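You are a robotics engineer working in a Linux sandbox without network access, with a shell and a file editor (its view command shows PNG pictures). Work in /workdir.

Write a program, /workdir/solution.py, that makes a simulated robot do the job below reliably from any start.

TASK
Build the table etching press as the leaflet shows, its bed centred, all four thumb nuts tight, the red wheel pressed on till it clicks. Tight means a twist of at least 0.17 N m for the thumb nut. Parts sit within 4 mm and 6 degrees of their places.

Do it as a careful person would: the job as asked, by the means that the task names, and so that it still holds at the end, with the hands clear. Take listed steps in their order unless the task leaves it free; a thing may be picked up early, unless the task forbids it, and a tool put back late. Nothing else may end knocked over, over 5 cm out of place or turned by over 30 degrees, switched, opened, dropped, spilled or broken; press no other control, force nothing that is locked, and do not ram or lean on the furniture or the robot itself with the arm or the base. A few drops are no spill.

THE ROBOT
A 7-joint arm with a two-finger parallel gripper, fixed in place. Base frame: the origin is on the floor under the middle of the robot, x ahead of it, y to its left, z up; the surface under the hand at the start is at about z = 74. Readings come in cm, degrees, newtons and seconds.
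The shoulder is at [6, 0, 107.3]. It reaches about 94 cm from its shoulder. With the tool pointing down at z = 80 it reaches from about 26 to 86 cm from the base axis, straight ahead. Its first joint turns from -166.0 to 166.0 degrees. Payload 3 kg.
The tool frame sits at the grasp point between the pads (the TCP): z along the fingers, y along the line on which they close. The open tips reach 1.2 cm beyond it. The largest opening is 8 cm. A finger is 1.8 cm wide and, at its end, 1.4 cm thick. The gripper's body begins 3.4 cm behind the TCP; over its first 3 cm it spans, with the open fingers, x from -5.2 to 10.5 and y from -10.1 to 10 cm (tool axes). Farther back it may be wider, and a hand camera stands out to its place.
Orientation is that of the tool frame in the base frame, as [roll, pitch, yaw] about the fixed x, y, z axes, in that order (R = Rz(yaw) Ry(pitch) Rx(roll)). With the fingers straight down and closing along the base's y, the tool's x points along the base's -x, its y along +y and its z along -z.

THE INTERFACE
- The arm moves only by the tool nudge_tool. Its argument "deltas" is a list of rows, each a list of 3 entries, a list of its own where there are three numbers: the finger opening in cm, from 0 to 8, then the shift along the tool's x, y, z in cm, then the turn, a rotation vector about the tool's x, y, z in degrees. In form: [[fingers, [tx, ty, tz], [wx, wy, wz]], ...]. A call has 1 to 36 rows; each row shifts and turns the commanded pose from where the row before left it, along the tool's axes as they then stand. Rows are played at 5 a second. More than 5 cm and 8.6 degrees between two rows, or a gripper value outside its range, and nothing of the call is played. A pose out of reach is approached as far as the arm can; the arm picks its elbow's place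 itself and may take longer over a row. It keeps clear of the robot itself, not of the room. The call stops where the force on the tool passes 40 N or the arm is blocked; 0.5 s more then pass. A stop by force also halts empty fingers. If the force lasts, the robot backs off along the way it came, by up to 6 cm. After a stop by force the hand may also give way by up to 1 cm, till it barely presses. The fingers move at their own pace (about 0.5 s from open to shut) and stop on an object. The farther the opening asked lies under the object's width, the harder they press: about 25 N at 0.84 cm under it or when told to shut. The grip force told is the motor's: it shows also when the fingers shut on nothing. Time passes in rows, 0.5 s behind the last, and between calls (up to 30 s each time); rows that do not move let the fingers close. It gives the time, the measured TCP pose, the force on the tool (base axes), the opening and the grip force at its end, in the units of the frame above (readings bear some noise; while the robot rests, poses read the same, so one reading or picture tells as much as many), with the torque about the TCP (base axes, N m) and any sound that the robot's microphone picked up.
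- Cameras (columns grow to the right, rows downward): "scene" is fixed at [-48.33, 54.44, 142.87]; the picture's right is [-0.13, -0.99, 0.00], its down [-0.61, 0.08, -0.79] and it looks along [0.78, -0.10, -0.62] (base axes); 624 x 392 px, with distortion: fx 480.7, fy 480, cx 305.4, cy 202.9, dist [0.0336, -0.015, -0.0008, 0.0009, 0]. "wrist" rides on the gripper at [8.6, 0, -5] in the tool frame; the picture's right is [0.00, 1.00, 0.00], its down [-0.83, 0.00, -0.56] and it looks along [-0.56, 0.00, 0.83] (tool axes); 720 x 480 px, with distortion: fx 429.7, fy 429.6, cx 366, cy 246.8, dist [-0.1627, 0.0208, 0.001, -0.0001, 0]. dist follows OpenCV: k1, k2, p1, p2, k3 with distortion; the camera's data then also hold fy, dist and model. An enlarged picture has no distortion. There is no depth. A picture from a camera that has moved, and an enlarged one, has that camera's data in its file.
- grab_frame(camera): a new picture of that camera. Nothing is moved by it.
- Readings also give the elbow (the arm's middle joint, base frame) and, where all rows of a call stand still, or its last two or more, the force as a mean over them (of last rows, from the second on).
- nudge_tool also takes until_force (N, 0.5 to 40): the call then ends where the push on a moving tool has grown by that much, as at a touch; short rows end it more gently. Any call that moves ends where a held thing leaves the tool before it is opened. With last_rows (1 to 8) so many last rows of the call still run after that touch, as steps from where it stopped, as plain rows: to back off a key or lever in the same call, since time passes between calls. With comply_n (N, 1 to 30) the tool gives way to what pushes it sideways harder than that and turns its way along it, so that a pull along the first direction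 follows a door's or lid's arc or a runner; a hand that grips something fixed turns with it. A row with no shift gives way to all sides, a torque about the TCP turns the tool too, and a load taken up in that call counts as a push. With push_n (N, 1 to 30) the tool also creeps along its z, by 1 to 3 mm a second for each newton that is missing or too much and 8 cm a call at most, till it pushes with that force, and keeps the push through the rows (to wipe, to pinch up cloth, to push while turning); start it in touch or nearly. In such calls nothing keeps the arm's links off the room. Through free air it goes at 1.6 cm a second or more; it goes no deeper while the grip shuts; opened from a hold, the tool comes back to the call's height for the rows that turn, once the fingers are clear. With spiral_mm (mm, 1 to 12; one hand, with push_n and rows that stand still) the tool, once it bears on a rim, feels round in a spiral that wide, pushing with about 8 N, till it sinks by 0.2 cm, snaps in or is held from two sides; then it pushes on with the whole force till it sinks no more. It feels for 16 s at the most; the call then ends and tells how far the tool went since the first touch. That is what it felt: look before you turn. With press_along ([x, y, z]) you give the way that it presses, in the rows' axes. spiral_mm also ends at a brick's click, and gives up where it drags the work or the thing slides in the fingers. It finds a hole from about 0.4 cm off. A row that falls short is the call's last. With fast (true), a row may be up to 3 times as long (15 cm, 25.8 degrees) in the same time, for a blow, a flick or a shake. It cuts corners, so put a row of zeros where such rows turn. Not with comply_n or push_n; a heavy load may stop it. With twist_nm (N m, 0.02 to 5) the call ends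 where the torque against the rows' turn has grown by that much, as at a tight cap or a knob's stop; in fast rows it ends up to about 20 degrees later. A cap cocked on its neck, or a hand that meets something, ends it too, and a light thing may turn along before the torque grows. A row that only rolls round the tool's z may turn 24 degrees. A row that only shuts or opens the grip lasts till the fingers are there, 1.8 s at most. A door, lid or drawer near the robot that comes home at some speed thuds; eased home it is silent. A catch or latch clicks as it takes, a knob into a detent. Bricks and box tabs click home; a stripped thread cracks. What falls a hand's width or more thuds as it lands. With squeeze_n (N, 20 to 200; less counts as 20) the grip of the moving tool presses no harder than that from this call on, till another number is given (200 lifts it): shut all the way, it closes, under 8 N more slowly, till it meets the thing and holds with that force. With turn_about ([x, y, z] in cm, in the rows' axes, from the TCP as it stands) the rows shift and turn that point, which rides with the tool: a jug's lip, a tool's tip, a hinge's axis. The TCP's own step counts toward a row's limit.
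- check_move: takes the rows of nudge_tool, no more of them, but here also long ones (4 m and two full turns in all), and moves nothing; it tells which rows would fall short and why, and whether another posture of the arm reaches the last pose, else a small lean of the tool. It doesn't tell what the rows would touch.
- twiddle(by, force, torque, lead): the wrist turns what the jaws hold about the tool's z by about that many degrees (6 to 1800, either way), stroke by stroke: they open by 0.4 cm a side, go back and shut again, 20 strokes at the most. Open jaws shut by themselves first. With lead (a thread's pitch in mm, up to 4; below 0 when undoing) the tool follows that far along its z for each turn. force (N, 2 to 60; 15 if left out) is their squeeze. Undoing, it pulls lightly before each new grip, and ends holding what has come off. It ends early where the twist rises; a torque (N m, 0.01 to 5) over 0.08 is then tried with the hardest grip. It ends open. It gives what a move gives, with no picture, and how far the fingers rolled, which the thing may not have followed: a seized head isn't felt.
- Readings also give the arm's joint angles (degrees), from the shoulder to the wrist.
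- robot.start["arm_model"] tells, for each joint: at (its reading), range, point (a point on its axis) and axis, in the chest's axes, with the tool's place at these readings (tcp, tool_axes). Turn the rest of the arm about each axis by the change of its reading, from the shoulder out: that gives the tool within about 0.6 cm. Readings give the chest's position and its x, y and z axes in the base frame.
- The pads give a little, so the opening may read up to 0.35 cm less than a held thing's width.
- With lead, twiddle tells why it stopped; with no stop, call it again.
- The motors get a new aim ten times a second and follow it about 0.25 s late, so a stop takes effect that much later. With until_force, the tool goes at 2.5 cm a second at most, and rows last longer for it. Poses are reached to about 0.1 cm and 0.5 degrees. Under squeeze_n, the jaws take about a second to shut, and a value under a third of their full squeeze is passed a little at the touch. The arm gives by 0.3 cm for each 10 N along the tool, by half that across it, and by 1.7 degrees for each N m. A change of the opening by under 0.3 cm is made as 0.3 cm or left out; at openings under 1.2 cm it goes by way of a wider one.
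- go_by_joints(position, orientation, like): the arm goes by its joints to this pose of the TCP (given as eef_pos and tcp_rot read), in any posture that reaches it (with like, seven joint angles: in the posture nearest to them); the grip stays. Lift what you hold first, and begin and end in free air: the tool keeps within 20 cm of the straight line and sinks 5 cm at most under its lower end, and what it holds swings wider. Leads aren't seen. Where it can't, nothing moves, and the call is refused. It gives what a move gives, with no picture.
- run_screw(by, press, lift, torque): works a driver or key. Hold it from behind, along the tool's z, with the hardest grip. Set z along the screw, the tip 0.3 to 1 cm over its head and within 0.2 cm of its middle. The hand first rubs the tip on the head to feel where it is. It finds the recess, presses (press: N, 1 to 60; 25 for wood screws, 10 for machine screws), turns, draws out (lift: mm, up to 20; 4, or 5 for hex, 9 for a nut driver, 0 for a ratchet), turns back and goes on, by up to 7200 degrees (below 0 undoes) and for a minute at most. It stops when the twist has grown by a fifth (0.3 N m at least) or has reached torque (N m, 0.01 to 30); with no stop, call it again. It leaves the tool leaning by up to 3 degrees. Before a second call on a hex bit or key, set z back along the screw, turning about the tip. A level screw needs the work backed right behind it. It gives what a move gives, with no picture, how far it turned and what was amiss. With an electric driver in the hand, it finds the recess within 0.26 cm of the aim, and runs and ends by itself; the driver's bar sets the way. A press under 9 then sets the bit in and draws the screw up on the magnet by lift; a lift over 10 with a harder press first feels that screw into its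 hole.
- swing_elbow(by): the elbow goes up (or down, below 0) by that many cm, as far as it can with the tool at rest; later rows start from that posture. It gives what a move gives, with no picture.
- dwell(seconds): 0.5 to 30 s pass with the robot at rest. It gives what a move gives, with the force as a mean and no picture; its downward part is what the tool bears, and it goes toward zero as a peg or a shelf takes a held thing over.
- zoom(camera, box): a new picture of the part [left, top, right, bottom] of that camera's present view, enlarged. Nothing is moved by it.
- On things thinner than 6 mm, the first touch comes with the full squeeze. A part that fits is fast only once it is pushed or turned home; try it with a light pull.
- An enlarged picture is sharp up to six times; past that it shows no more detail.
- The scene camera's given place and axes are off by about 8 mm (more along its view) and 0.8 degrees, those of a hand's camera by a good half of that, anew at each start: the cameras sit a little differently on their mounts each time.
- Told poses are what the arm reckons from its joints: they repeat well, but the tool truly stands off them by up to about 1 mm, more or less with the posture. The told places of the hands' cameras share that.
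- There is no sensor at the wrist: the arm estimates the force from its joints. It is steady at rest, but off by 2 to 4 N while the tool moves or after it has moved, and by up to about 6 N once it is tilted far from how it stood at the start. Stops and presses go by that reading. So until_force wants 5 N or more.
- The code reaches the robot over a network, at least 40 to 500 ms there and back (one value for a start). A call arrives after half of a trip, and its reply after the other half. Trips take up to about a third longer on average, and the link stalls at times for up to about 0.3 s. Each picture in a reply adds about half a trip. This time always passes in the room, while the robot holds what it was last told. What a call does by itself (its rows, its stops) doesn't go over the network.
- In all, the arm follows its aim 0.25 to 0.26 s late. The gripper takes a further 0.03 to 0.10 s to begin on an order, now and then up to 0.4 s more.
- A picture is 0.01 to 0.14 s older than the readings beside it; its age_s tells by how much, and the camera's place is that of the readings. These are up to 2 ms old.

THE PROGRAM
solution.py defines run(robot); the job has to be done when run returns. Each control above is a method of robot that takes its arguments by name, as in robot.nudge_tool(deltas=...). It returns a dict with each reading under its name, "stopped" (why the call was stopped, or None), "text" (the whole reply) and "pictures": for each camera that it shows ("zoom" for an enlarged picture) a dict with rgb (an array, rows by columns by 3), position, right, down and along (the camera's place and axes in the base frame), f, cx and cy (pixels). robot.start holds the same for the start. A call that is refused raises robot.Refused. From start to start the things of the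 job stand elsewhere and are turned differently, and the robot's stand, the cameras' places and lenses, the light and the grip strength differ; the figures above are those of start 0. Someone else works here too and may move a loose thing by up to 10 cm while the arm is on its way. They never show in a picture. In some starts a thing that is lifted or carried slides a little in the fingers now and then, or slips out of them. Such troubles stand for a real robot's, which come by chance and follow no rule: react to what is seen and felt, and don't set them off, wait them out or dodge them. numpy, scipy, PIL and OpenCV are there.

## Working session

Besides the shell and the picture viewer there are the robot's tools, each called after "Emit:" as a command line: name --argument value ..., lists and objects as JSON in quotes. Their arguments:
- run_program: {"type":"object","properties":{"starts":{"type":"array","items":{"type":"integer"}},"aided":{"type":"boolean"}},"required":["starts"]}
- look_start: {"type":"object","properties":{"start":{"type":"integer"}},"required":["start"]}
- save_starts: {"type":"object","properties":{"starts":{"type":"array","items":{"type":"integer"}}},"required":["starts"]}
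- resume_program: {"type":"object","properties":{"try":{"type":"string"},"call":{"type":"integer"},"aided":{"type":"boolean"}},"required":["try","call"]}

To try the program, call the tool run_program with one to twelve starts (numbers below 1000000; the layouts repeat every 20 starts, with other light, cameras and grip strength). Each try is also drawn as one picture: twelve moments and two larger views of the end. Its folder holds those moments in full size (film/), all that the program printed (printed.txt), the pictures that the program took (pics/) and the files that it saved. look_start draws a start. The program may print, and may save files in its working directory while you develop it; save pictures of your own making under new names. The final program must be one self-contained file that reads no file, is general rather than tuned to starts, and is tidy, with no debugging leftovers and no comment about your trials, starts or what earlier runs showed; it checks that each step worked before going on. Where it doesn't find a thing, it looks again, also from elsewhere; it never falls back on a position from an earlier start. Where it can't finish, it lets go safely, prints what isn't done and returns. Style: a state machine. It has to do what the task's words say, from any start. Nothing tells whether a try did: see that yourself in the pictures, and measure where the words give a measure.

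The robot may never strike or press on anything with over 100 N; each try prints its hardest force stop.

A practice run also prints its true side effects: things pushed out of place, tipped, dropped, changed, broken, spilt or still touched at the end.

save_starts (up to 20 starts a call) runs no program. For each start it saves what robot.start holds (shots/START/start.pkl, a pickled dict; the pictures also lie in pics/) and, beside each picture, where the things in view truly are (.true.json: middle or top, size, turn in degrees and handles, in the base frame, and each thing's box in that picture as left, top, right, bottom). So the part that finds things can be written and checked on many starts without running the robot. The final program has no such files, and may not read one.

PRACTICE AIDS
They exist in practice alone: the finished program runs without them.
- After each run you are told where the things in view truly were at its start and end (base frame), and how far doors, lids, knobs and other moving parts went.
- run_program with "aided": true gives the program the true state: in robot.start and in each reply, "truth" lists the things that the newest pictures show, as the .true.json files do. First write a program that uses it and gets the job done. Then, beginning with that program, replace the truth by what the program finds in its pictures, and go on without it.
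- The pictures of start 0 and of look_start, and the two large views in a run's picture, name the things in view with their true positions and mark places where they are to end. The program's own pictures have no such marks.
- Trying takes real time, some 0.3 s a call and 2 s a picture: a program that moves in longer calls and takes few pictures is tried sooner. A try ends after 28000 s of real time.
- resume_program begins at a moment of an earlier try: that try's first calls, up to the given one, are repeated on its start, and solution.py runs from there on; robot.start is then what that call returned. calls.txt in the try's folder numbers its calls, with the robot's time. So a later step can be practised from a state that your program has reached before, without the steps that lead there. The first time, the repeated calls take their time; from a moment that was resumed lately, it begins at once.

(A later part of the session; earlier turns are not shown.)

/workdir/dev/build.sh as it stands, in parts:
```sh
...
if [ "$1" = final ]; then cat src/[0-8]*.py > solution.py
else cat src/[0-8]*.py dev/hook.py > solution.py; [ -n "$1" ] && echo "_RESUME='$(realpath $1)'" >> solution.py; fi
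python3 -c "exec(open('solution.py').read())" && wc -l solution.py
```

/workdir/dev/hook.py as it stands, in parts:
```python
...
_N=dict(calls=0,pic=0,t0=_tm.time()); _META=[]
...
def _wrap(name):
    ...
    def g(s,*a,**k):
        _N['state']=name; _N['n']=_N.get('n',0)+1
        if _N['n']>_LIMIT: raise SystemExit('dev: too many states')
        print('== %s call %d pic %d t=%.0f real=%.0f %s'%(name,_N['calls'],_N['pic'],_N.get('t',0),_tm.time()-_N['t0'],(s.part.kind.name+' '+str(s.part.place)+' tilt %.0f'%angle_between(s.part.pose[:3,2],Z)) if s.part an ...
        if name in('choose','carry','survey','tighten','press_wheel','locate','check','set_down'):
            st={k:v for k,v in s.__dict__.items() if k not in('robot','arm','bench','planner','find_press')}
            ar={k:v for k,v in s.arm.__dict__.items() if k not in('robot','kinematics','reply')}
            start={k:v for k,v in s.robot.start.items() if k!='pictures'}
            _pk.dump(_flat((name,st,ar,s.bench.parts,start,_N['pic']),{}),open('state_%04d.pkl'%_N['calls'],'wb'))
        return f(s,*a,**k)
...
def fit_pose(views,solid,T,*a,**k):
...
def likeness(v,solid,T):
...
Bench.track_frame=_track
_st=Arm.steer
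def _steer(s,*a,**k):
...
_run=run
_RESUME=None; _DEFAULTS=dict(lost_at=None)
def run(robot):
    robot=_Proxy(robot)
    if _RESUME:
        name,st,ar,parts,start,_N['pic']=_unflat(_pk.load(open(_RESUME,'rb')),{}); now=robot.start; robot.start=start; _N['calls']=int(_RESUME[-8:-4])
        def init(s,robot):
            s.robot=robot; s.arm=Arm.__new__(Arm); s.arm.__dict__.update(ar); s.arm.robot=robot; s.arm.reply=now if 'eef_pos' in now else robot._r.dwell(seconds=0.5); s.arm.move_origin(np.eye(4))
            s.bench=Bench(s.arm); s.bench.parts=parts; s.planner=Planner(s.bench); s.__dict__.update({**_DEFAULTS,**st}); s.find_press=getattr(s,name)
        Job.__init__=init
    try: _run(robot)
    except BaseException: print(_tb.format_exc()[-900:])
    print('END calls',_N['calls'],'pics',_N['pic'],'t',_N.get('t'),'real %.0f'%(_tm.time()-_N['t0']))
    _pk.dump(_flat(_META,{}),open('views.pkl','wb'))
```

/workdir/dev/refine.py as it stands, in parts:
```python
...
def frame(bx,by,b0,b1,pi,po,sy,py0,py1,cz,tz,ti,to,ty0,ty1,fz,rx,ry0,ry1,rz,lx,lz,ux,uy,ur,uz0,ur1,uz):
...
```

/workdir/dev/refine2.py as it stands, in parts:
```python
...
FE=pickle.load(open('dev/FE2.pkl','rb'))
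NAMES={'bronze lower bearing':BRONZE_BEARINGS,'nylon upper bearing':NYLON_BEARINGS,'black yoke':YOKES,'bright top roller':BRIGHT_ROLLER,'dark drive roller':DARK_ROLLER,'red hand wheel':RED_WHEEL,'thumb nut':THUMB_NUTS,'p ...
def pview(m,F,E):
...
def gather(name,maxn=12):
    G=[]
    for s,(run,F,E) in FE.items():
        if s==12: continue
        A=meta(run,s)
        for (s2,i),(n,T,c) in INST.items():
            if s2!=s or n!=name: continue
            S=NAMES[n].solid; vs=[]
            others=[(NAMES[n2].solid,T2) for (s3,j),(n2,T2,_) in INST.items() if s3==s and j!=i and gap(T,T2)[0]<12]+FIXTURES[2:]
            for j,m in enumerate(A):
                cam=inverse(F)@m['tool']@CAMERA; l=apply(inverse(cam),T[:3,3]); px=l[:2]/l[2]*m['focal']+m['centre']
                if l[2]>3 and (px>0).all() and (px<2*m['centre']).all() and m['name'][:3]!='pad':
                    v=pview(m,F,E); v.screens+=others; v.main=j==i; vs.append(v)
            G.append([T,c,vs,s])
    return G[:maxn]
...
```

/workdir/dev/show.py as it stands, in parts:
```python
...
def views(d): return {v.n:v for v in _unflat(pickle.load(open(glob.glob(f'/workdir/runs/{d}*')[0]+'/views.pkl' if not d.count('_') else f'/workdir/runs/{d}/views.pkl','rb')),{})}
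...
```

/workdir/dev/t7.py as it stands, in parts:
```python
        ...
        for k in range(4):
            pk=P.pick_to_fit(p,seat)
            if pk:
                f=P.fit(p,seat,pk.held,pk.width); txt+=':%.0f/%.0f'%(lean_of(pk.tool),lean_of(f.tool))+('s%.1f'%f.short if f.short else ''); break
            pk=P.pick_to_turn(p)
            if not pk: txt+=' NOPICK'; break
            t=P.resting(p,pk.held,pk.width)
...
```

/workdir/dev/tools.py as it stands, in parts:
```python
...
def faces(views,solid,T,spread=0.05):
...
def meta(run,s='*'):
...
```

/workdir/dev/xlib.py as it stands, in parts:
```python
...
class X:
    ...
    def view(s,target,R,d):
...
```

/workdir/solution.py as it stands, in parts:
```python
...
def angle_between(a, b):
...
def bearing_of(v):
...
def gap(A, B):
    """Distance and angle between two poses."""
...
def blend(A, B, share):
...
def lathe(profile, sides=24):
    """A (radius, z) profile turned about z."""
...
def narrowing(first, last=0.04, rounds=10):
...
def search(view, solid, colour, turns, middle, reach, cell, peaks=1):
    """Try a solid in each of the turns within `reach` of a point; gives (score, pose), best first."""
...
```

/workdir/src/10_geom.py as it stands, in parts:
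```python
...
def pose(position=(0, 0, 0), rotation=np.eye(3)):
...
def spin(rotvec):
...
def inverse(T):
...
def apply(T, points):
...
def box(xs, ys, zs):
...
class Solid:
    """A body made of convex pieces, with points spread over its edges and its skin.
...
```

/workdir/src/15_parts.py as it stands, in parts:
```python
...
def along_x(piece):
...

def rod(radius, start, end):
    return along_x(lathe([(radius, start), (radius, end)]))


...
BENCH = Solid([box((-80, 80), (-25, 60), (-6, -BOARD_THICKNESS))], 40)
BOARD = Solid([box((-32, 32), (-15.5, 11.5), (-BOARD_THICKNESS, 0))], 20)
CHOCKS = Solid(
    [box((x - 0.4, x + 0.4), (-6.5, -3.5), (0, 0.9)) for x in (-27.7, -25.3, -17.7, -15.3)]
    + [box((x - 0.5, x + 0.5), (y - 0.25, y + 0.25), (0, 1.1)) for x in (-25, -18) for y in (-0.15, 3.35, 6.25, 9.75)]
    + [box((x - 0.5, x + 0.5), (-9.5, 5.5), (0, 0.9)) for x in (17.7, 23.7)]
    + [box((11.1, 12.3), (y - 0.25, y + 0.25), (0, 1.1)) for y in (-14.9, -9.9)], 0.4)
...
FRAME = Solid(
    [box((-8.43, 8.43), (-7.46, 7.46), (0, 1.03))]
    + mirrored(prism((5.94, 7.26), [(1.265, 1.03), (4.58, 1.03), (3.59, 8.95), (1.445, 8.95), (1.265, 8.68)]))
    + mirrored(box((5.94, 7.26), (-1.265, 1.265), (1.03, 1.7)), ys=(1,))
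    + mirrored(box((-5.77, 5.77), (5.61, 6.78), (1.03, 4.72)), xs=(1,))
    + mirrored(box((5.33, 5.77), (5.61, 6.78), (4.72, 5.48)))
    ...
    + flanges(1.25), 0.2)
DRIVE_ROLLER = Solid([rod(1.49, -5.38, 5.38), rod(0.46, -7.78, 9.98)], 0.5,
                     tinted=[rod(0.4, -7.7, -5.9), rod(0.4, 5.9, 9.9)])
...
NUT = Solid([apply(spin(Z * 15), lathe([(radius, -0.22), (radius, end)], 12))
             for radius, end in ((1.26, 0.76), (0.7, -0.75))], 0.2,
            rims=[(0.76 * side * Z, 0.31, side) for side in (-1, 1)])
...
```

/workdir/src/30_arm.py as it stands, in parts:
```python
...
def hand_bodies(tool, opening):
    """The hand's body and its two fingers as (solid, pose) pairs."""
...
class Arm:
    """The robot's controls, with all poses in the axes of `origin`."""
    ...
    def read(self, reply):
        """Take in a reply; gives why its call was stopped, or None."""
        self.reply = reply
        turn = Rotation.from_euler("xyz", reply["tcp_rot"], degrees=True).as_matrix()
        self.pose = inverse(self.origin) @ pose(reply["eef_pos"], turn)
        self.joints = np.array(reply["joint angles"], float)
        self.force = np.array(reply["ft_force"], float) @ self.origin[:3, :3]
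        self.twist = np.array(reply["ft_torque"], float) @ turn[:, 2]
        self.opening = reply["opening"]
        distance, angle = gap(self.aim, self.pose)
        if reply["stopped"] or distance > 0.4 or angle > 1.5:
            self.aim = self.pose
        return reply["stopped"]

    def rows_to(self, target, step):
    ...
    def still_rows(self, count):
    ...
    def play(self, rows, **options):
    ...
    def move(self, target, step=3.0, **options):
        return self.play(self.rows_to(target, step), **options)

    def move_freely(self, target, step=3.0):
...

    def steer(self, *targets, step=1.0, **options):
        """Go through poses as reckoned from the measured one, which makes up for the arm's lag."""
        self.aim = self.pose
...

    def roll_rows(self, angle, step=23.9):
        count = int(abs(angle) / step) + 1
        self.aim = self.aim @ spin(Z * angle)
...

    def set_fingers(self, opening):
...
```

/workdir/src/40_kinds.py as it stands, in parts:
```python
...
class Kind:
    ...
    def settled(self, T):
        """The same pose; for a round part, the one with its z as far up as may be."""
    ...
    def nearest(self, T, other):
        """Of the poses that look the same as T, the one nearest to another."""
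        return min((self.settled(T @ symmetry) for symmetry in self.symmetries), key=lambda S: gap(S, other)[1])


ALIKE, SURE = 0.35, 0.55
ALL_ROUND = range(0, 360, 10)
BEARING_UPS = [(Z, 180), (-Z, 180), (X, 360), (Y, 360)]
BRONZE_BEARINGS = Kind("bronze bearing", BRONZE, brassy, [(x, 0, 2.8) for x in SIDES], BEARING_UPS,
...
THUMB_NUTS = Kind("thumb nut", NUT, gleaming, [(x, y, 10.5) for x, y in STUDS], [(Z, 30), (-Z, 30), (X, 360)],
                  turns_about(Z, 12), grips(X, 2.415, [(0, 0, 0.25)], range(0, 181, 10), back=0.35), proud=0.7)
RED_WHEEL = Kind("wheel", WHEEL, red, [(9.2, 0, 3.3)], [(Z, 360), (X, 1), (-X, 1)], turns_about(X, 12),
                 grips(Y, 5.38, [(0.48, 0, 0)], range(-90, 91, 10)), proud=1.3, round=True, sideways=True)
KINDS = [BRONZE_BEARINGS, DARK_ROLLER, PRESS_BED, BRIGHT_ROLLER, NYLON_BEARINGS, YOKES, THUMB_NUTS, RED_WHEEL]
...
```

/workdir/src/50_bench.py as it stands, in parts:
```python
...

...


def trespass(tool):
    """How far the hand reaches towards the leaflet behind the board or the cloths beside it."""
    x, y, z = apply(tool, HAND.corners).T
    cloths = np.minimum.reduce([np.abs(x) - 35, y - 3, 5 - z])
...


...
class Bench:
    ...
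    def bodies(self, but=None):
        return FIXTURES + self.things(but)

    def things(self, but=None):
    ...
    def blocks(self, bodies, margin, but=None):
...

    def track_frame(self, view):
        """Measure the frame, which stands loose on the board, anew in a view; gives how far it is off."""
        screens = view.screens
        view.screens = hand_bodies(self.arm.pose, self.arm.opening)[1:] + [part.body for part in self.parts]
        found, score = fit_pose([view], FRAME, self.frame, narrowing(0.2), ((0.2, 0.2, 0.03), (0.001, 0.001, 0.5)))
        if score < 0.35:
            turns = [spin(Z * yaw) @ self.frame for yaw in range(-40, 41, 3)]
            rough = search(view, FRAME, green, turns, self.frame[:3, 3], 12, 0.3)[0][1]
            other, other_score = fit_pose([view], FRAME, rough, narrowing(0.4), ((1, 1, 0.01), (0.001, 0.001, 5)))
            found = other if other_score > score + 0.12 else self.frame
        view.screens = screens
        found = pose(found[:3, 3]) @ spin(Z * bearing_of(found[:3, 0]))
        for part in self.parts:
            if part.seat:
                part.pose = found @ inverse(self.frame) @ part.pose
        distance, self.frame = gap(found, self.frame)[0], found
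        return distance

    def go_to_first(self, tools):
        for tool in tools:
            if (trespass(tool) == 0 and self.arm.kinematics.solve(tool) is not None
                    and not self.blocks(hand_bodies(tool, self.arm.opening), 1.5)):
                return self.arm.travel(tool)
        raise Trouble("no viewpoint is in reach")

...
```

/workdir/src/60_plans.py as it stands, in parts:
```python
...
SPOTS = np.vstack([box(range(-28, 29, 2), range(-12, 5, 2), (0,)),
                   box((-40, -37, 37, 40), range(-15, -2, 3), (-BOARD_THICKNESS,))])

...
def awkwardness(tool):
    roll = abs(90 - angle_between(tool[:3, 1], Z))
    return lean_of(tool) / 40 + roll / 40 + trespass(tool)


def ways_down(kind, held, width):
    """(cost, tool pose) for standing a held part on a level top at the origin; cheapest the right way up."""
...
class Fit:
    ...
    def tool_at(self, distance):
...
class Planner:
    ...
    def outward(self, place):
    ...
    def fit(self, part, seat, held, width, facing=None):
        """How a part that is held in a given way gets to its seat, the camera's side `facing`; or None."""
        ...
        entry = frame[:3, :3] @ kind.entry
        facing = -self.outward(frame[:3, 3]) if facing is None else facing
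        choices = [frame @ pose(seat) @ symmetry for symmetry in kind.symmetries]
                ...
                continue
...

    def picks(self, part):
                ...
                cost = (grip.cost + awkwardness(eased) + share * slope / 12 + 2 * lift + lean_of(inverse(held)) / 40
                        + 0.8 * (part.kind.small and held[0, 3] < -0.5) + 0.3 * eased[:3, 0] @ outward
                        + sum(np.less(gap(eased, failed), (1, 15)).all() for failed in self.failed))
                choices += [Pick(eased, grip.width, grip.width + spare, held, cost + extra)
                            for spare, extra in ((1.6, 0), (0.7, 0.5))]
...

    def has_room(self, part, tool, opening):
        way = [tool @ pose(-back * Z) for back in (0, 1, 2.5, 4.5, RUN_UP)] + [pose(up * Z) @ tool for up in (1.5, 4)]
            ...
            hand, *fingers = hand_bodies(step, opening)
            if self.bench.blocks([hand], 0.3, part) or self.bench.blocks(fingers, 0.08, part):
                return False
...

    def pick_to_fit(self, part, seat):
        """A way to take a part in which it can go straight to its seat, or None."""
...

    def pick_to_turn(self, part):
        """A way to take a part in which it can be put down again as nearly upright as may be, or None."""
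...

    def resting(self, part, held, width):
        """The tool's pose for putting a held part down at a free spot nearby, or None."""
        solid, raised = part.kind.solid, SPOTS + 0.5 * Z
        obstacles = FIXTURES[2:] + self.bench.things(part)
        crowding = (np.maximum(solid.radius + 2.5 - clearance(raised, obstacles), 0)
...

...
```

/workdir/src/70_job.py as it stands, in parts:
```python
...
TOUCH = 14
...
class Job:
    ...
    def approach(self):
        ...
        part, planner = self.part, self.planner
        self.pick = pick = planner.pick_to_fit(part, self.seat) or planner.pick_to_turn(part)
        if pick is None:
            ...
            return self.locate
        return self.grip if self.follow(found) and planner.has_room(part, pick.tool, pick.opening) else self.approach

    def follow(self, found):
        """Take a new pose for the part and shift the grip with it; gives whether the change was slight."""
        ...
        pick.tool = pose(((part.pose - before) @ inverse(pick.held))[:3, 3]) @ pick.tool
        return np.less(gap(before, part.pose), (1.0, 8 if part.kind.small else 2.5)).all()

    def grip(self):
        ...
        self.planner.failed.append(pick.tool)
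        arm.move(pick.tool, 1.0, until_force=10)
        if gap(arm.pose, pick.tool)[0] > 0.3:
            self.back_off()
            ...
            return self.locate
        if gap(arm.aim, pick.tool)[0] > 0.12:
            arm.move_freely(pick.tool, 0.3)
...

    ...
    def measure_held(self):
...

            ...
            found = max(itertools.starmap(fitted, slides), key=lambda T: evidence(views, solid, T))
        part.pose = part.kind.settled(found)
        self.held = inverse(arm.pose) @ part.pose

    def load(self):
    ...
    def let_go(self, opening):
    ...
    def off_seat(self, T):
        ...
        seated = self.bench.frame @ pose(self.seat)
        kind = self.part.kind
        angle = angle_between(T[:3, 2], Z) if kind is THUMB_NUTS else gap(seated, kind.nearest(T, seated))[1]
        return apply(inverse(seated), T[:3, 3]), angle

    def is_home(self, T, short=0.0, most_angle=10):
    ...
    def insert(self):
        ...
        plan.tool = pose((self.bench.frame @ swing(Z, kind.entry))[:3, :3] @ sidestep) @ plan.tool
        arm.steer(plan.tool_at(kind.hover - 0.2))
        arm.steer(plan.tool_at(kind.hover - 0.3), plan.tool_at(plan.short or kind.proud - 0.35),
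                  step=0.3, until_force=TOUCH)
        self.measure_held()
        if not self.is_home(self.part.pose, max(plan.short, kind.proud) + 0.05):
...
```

```bash
cd /workdir && cat > dev/t12.py <<'EOF'
__name__='x'
exec(open('/workdir/dev/refine2.py').read())
import json
names={}
for f in glob.glob('shots/*/pics/*.true.json')+glob.glob('shots/*/*.true.json'):
    j=json.load(open(f)); j=j['things'] if isinstance(j,dict) else j
    fr=[t for t in j if t['name']=='table press frame']
    for t in j:
        if t['name'] not in NAMES and fr and 'frame' not in t['name']:
            F=pose(fr[0]['centre'][:2]+[74.9])@spin(Z*fr[0]['yaw']); names.setdefault(t['name'],[]).append((t['size'],apply(inverse(F),t.get('centre',t.get('top'))).round(1)))
for n,l in names.items(): print(n,len(l),l[:3])
for s,(run,F,E) in list(FE.items())[:4]:
    vs=[pview(m,F,E) for m in meta(run,s) if m['name'][:3] not in('pad','cal')]
    print(s); faces(vs,Solid([box((-32, 32), (-15.5, 11.5), (-.9, 0))], .5),np.eye(4),.12)
EOF
python3 dev/t12.py; python3 dev/mont.py my/a.jpg 2 800 runs/013_start7/film/$(ls runs/013_start7/film | sed -n 3p) runs/013_start7/film/$(ls runs/013_start7/film | sed -n 9p)
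```

```text
table press board 32 [([64.0, 27.0, 2.0], array([-0. , -2. ,  0.1])), ([64.0, 27.0, 2.0], array([-0. , -2. ,  0.1])), ([64.0, 27.0, 2.0], array([-0. , -2. ,  0.1]))]
table etching press leaflet 2 [([42.0, 19.3, 26.5], array([-7.2, 23.1, 12.4])), ([42.0, 19.3, 26.5], array([-7.2, 23.1, 12.4]))]
2
  n [0. 0. 1.] d 0.00 -> -0.038 (0.020)
  n [ 0.  1. -0.] d 11.50 -> 11.480 (0.013)
  n [0. 1. 0.] d 15.50 -> 15.456 (0.007)
  n [ 1.  0. -0.] d 32.00 -> 31.979 (0.010)
4
  n [0. 0. 1.] d 0.00 -> -0.028 (0.017)
  n [ 0.  1. -0.] d 11.50 -> 11.412 (0.013)
  n [0. 1. 0.] d 15.50 -> 15.469 (0.005)
  n [ 1.  0. -0.] d 32.00 -> 31.947 (0.010)
0
  n [0. 0. 1.] d 0.00 -> -0.036 (0.017)
  n [ 0.  1. -0.] d 11.50 -> 11.425 (0.012)
  n [0. 1. 0.] d 15.50 -> 15.465 (0.006)
  n [ 1.  0. -0.] d 32.00 -> 31.953 (0.012)
3
  n [0. 0. 1.] d 0.00 -> -0.038 (0.015)
  n [ 0.  1. -0.] d 11.50 -> 11.434 (0.012)
  n [0. 1. 0.] d 15.50 -> 15.467 (0.005)
  n [ 1.  0. -0.] d 32.00 -> 31.958 (0.010)
```

View /workdir/my/a.jpg

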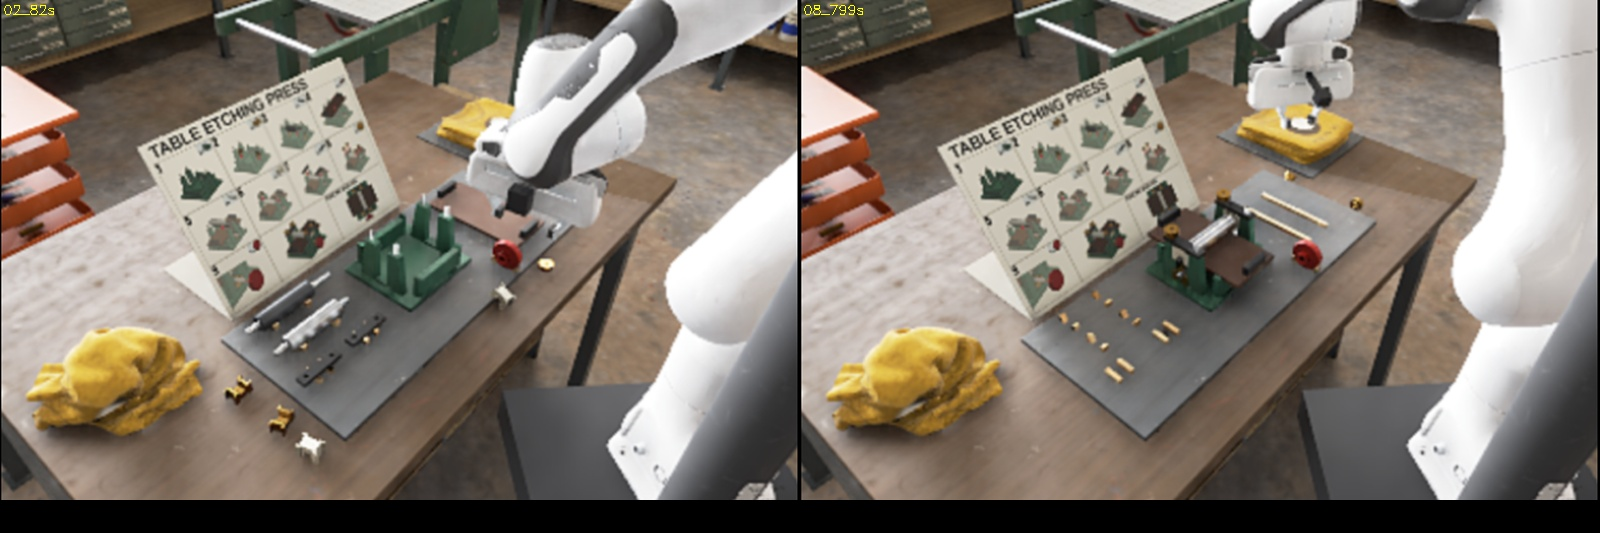

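```bash
cd /workdir && python3 - <<'EOF'
def sub(f,*pairs):
    s=open(f).read()
    for a,b in zip(pairs[::2],pairs[1::2]):
        assert a in s,(f,a); s=s.replace(a,b)
    open(f,'w').write(s)
def cut(f,a,b,new):
    s=open(f).read(); i=s.index(a); j=s.index(b,i); open(f,'w').write(s[:i]+new+s[j:])
open('dev/ed.py','w').write('''def sub(f,*pairs):
    f='/workdir/'+f; s=open(f).read()
    for a,b in zip(pairs[::2],pairs[1::2]):
        assert a in s,(f,a); s=s.replace(a,b)
    open(f,'w').write(s)
def cut(f,a,b,new):
    f='/workdir/'+f; s=open(f).read(); i=s.index(a); j=s.index(b,i); open(f,'w').write(s[:i]+new+s[j:])
''')
cut('src/15_parts.py','def rod(','BOARD_THICKNESS','''def rod(radius, start, end, chamfer=0.0):
    return along_x(lathe([(radius - chamfer, start), (radius, start + chamfer),
                          (radius, end - chamfer), (radius - chamfer, end)]))


''')
cut('src/15_parts.py','DRIVE_ROLLER =','BED =','''DRIVE_ROLLER = Solid([rod(1.49, -5.4, 5.4, 0.1), rod(0.49, -7.8, 10, 0.14)], 0.4,
                     tinted=[rod(0.4, -7.7, -5.9), rod(0.4, 5.9, 9.9)])
TOP_ROLLER = Solid([rod(1.49, -5.4, 5.4, 0.1), rod(0.49, -7.8, 7.8, 0.14)], 0.4)
''')
cut('src/30_arm.py','    def steer(','    def roll_rows','')
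sub('src/30_arm.py','''        return self.play(self.rows_to(target, step), **options)
''','''        start, way = self.aim, (target - self.aim)[:3, 3]
        stopped = self.play(self.rows_to(target, step), **options)
        if stopped and "row's line" in stopped:
            self.aim = blend(start, target, (self.pose - start)[:3, 3] @ way / (way @ way))
        return stopped
''','''        self.opening = reply["opening"]
''','''        self.opening = reply["opening"]
        self.heard = " ".join(line for line in reply["text"].splitlines() if line.startswith("heard"))
''')
sub('src/40_kinds.py',"[(9.2, 0, 3.3)]","[(9.85, 0, 3.3)]","proud=1.3","proud=0.7",
'''        return min((self.settled(T @ symmetry) for symmetry in self.symmetries), key=lambda S: gap(S, other)[1])
''','''        return min((self.settled(T @ symmetry) for symmetry in self.symmetries), key=lambda S: gap(S, other)[1])

    def angle(self, T, other):
        """By how much two poses differ in what matters of their turn."""
        return angle_between(T[:3, 2], other[:3, 2]) if self.solid is NUT else gap(self.nearest(T, other), other)[1]
''')
sub('src/50_bench.py','''FIXTURES = [(solid, np.eye(4)) for solid in (BENCH, BOARD, CHOCKS)]


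''','','''    cloths = np.minimum.reduce([np.abs(x) - 35, y - 3, 5 - z])
    return max((y - 13.7 - 0.58 * z).max(), cloths.max(), 0)
''','''    shirt = np.minimum.reduce([x - 38, y - 3, 4.5 - z])
    rag = np.minimum.reduce([-x - 35 - z / 2, y - 3 - z / 2, 10 - z])
    return max((y - 13.7 - 0.58 * z).max(), shirt.max(), rag.max(), 0)
''',"return FIXTURES + self.things(but)","return [(BENCH, np.eye(4)), (BOARD, self.frame), (CHOCKS, self.frame)] + self.things(but)")
cut('src/50_bench.py','    def track_frame','    def go_to_first','''    def track_frame(self, view):
        """Measure the frame anew in a view, since its board can slide on the bench."""
        screens = view.screens
        view.screens = hand_bodies(self.arm.pose, self.arm.opening)[1:] + [part.body for part in self.parts]

        def fitted(guess, spread):
            return fit_pose([view], FRAME, guess, narrowing(spread), ((spread, spread, 0.02), (0.001, 0.001, 1)))

        found, score = fitted(self.frame, 0.2)
        if score < 0.5:
            turns = [spin(Z * yaw) @ self.frame for yaw in range(-30, 31, 3)]
            guesses = [pose(step) @ self.frame for step in box((-1, 0, 1), (-1, 0, 1), (0,))]
            guesses.append(search(view, FRAME, green, turns, self.frame[:3, 3], 12, 0.3)[0][1])
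            found, score = max((fitted(guess, 0.4) for guess in guesses), key=lambda fit: fit[1])
        view.screens = screens
        if score > 0.4:
            found = pose(found[:3, 3]) @ spin(Z * bearing_of(found[:3, 0]))
            for part in self.parts:
                if part.seat:
                    part.pose = found @ inverse(self.frame) @ part.pose
            self.frame = found

''')
sub('src/60_plans.py',"roll / 40 + trespass(tool)","roll / 40 + 4 * trespass(tool)","FIXTURES[2:] + self.bench.things(part)","self.bench.bodies(part)[2:]",
"facing = -self.outward(frame[:3, 3]) if facing is None else facing","""if facing is None:
            facing = entry if kind.sideways else -self.outward(frame[:3, 3])""",
"def has_room(self, part, tool, opening):","def has_room(self, part, tool, opening, margin=0.13):",
"blocks([hand], 0.3, part) or self.bench.blocks(fingers, 0.08, part)","blocks([hand], margin + 0.2, part) or self.bench.blocks(fingers, margin, part)",
"                        + 0.8 * (part.kind.small and held[0, 3] < -0.5) + 0.3 * eased[:3, 0] @ outward\n",
"                        + 0.8 * (part.kind.small and held[0, 3] < -0.5) + 0.3 * eased[:3, 0] @ outward\n                        + 2 * (part.kind.sideways and held[0, 0] < 0)\n")
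cut('src/60_plans.py','    def pick_to_fit','    def resting','''    def pick(self, part, seat):
        """The best way to take a part, so that it can go straight to its seat or be put down better; or None."""
        picks, detours = self.picks(part), {}
        for pick in picks:
            key = pick.held.tobytes()
            if key not in detours:
                ways = [] if self.fit(part, seat, pick.held, pick.width) else ways_down(part.kind, pick.held, pick.width) + [(np.inf, None)]
                detours[key] = 3 + 10 * ways[0][0] if ways else 0
            pick.cost += detours[key]
        return next((pick for pick in sorted(picks, key=lambda pick: pick.cost)
                     if pick.cost < np.inf and self.has_room(part, pick.tool, pick.opening)), None)

''')
sub('src/60_plans.py','''                ways = [] if self.fit(part, seat, pick.held, pick.width) else ways_down(part.kind, pick.held, pick.width) + [(np.inf, None)]
                detours[key] = 3 + 10 * ways[0][0] if ways else 0
''','''                direct = self.fit(part, seat, pick.held, pick.width)
                detours[key] = 0 if direct else 3 + 10 * min(
                    (cost for cost, _ in ways_down(part.kind, pick.held, pick.width)), default=np.inf)
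''')
sub('src/70_job.py',"planner.pick_to_fit(part, self.seat) or planner.pick_to_turn(part)","planner.pick(part, self.seat)",
"        return self.grip if self.follow(found) and planner.has_room(part, pick.tool, pick.opening) else self.approach\n",
"        as_planned = self.follow(found) and planner.has_room(part, pick.tool, pick.opening, 0.03)\n        return self.grip if as_planned else self.approach\n",
"return np.less(gap(before, part.pose), (1.0, 8 if part.kind.small else 2.5)).all()","return gap(before, found)[0] < 1 and part.kind.angle(found, before) < (8 if part.kind.small else 3)",
"gap(arm.pose, pick.tool)[0] > 0.3:","gap(arm.pose, pick.tool)[0] > 0.4:",
"        arm.move(pick.tool, 1.0, until_force=10)\n","        touched = arm.move(pick.tool, 1.0, until_force=10)\n",
"if gap(arm.aim, pick.tool)[0] > 0.12:","if not touched and gap(arm.aim, pick.tool)[0] > 0.12:",
'''        part.pose = part.kind.settled(found)
        self.held = inverse(arm.pose) @ part.pose
''','''        if likeness(views[0], solid, found) > 0.7 * ALIKE:
            part.pose = part.kind.settled(found)
            self.held = inverse(arm.pose) @ part.pose
''','''        kind = self.part.kind
        angle = angle_between(T[:3, 2], Z) if kind is THUMB_NUTS else gap(seated, kind.nearest(T, seated))[1]
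        return apply(inverse(seated), T[:3, 3]), angle
''','''        return apply(inverse(seated), T[:3, 3]), self.part.kind.angle(T, seated)
''','''        arm.steer(plan.tool_at(kind.hover - 0.2))
        arm.steer(plan.tool_at(kind.hover - 0.3), plan.tool_at(plan.short or kind.proud - 0.35),
                  step=0.3, until_force=TOUCH)
''','''        arm.move_freely(plan.tool_at(kind.hover - 0.2), 1.0)
        arm.move(plan.tool_at(max(plan.short or -1, kind.proud - 0.35)), 0.3, until_force=TOUCH)
''')
cut('dev/hook.py','_st=Arm.steer','_ih=','''_mv=Arm.move
def _move(s,T,*a,**k):
    r=_mv(s,T,*a,**k)
    if _N['state'] in('insert','press_wheel','press_home'): print('   move err',(s.pose-T)[:3,3],'F',s.force.round(1))
    return r
Arm.move=_move
''')
sub('dev/hook.py',"_N['calls']=int(_RESUME[-8:-4])","_N['calls']=_CALL or int(_RESUME[-8:-4])","_RESUME=None;","_RESUME=_CALL=None;",
"s.bench.parts,start,_N['pic'])","(s.bench.parts,s.bench.frame),start,_N['pic'])","s.bench.parts=parts;","s.bench.parts,s.bench.frame=parts if type(parts) is tuple else (parts,np.eye(4));")
sub('dev/refine2.py',"+FIXTURES[2:]","+[(CHOCKS,np.eye(4)),(FRAME,np.eye(4))]")
sub('dev/t7.py',"""            pk=P.pick_to_fit(p,seat)
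            if pk:
                f=P.fit(p,seat,pk.held,pk.width); txt""","""            pk=P.pick(p,seat); f=pk and P.fit(p,seat,pk.held,pk.width)
            if pk and trespass(pk.tool): txt+='T%.1f'%trespass(pk.tool)
            if f:
                txt""","            pk=P.pick_to_turn(p)\n","")
EOF
cat > dev/e1.py <<'EOF'
_CALL=358
def _exp(s):
    arm=s.arm; arm.asked_opening=0; arm.aim=arm.pose; out=[]
    for k in range(26):
        arm.play(arm.roll_rows(5)+arm.still_rows(1)); out.append('%d:%.2f/%.2f%s'%(5*k+5,arm.twist,arm.opening,arm.heard))
    print(' '.join(out))
    arm.set_fingers(3.3); print('open',arm.twist); arm.set_fingers(0); print('shut',arm.twist); out=[]
    for k in range(10):
        arm.play(arm.roll_rows(-3)+arm.still_rows(1)); out.append('%d:%.2f/%.2f%s'%(-3*k-3,arm.twist,arm.opening,arm.heard))
    print(' '.join(out))
    s.let_go(3); s.part.seat=s.seat; s.part.pose=pose(s.seat); s.steps=s.steps[-1:]
    return s.choose
Job.tighten=_exp
def _pw(s):
    arm=s.arm
    for k in range(16):
        arm.move(pose(-.07*X)@arm.aim); print(k,arm.force,(arm.pose@s.held)[:3,3],arm.heard)
        if arm.heard: break
    return s.release
Job.press_wheel=_pw
EOF
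python3 dev/t7.py | sed 's/[a-z]*[0-9]*:[0-9]\/0\(s[0-9.]*\)\? //g'; dev/build.sh runs/013_start7/state_0329.pkl && cat dev/e1.py >> solution.py
```

```text
2 nyl19T2.5:9/10s1.1 thu10:6/10 whe2:28/30 25s
4 - nyl20:10/10s0.9 nyl180[turn w2.1 60>30 res0 at -20,-12 ->90][turn w2.1 30>57 res3 at -20,-12 ->0]whe2:28/30 22s
0 bro20:0/20s4.3 nyl20T0.7[turn w2.1 40>57 res3 at -24,-12 ->0]whe0:30/30 28s
3 bro28:20/20s4.3 dar0T0.2:13/10 nyl72[turn w2.1 6>57 res13 at -20,-12 ->0]whe0:30/30 26s
6 nyl0T8.5[turn w3.4 0>0 res0 at -20,-12 ->0]nyl90[turn w3.4 50>30 res10 at -28,-12 ->0]thu14:14/0 whe1:29/30 28s
7 bro0:20/20s4.3 nyl73[turn w2.1 3>57 res13 at -20,-12 ->0]yok2:10/10 yok3:9/10 thu10:10/0 thu15:15/0 thu90[turn w2.4 50>30 res10 at 37,-9 ->0]whe1:29/30 28s
9 nyl20:10/10s0.9 thu90[turn w2.4 32>51 res9 at 28,-12 ->0]whe2:28/30 27s
12 dar0T0.thu14:4/10 thu90[turn w2.4 20>51 res19 at 28,-12 ->0]whe1:29/30 27s
14 bro0:20/20s4.3 nyl20:0/20s0.8 nyl73:53/20s0.8 whe1:29/30 24s
18 bed10:10/0 nyl91[turn w3.4 51>30 res10 at -37,-15 ->0]whe2:28/30 25s
1685 solution.py
```

Emit:
resume_program --try "013_start7" --call 358

```text
start 7: the program ran to its end; ended at 683 s after 40 calls; force stops 0; side effects: none; picture: runs/014_start7/film.png
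truly, at the start (base frame, cm): bronze lower bearing middle [18.1, 59.6, 75.0], turned -127.0 degrees; nylon upper bearing middle [7.8, 49.1, 75.2], turned -30.0 degrees; black yoke middle [20.5, 48.1, 76.2], turned 45.0 degrees; bronze lower bearing middle [12.5, 53.1, 75.0], turned 66.0 degrees; nylon upper bearing middle [33.8, 18.2, 75.8], turned 126.0 degrees; black yoke middle [27.6, 41.0, 76.2], turned 45.0 degrees; dark drive roller middle [34.0, 53.0, 76.5], turned -135.0 degrees; bright top roller middle [28.6, 49.1, 76.5], turned -134.0 degrees; press bed middle [55.9, 17.0, 77.1], turned -45.0 degrees; thumb nut middle [41.8, 8.7, 74.7], turned -45.0 degrees; thumb nut middle [62.8, 6.4, 74.9], turned 134.0 degrees; thumb nut middle [59.2, 2.2, 75.2], turned -136.0 degrees; thumb nut middle [70.0, 13.4, 75.0], turned -73.0 degrees; red hand wheel middle [41.9, 16.2, 77.5], turned 45.0 degrees; table press frame middle [42.8, 32.9, 80.4], turned -45.0 degrees; table etching press leaflet middle [54.0, 54.3, 87.3], turned -45.0 degrees
truly, at the end (base frame, cm): nylon upper bearing middle [38.2, 37.5, 82.5], turned -45.0 degrees; black yoke middle [38.1, 37.5, 84.3], turned -45.0 degrees; bronze lower bearing middle [38.0, 37.5, 77.7], turned -45.0 degrees; nylon upper bearing middle [47.5, 28.2, 82.5], turned 135.0 degrees; black yoke middle [47.4, 28.2, 84.3], turned 135.0 degrees; dark drive roller middle [43.5, 32.2, 78.2], turned -135.0 degrees; bright top roller middle [42.8, 33.0, 82.0], turned -135.0 degrees; press bed middle [42.8, 32.9, 81.0], turned -45.0 degrees; thumb nut middle [39.9, 39.4, 85.4], turned 110.0 degrees; thumb nut middle [62.8, 6.4, 74.9], turned 134.0 degrees; thumb nut middle [59.2, 2.2, 75.2], turned -136.0 degrees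; thumb nut middle [70.0, 13.4, 75.0], turned -73.0 degrees; red hand wheel middle [41.9, 16.2, 77.5], turned 45.0 degrees; table press frame middle [42.8, 32.9, 80.4], turned -45.0 degrees; table press board middle [41.4, 31.5, 75.0], turned -45.0 degrees; table etching press leaflet middle [54.0, 54.3, 87.3], turned -45.0 degrees
5:-0.09/2.42 10:-0.13/2.41 15:0.04/2.38 20:0.01/2.33 25:0.09/2.27 30:-0.15/2.26 35:-0.19/2.26 40:-0.16/2.26 45:-0.37/2.27 50:-0.55/2.30 55:-0.27/2.37 60:-0.18/2.39 65:-0.20/2.42 70:-0.14/2.42 75:-0.01/2.41 80:-0.06/2.37 85:0.17/2.31 90:0.05/2.27 95:-0.51/2.27 100:-0.39/2.34 105:-0.15/2.38 110:-0.22/2.41 115:-0.00/2.42 120:-0.09/2.41 125:-0.05/2.38 130:0.13/2.33
open 0.0795825421271509
shut 0.21000930396546677
-3:0.37/2.35 -6:0.11/2.38 -9:0.12/2.41 -12:0.28/2.41 -15:0.13/2.42 -18:0.16/2.42 -21:0.01/2.42 -24:0.02/2.41 -27:0.07/2.39 -30:0.14/2.37
Traceback (most recent call last):
  File "solution.py", line 1681, in run
    try: _run(robot)
         ~~~~^^^^^^^
  File "solution.py", line 1553, in run
    state = state()
  File "solution.py", line 1696, in _exp
    s.let_go(3); s.part.seat=s.seat; s.part.pose=pose(s.seat); s.steps=s.steps[-1:]
    ~~~~~~~~^^^
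  File "solution.py", line 1394, in let_go
    self.back_off()
    ~~~~~~~~~~~~~^^
  File "solution.py", line 1389, in back_off
    self.arm.move(self.arm.aim @ pose(-4 * Z), 1.0)
    ~~~~~~~~~~~~~^^^^^^^^^^^^^^^^^^^^^^^^^^^^^^^^^^
  File "solution.py", line 1662, in _move
    if _N['state'] in('insert','press_wheel','press_home'): print('   move err',(s.pose-T)[:3,3],'F',s.force.round(1))
       ~~^^^^^^^^^
KeyError: 'state'

END calls 398 pics 99 t 682.8 real 916
```

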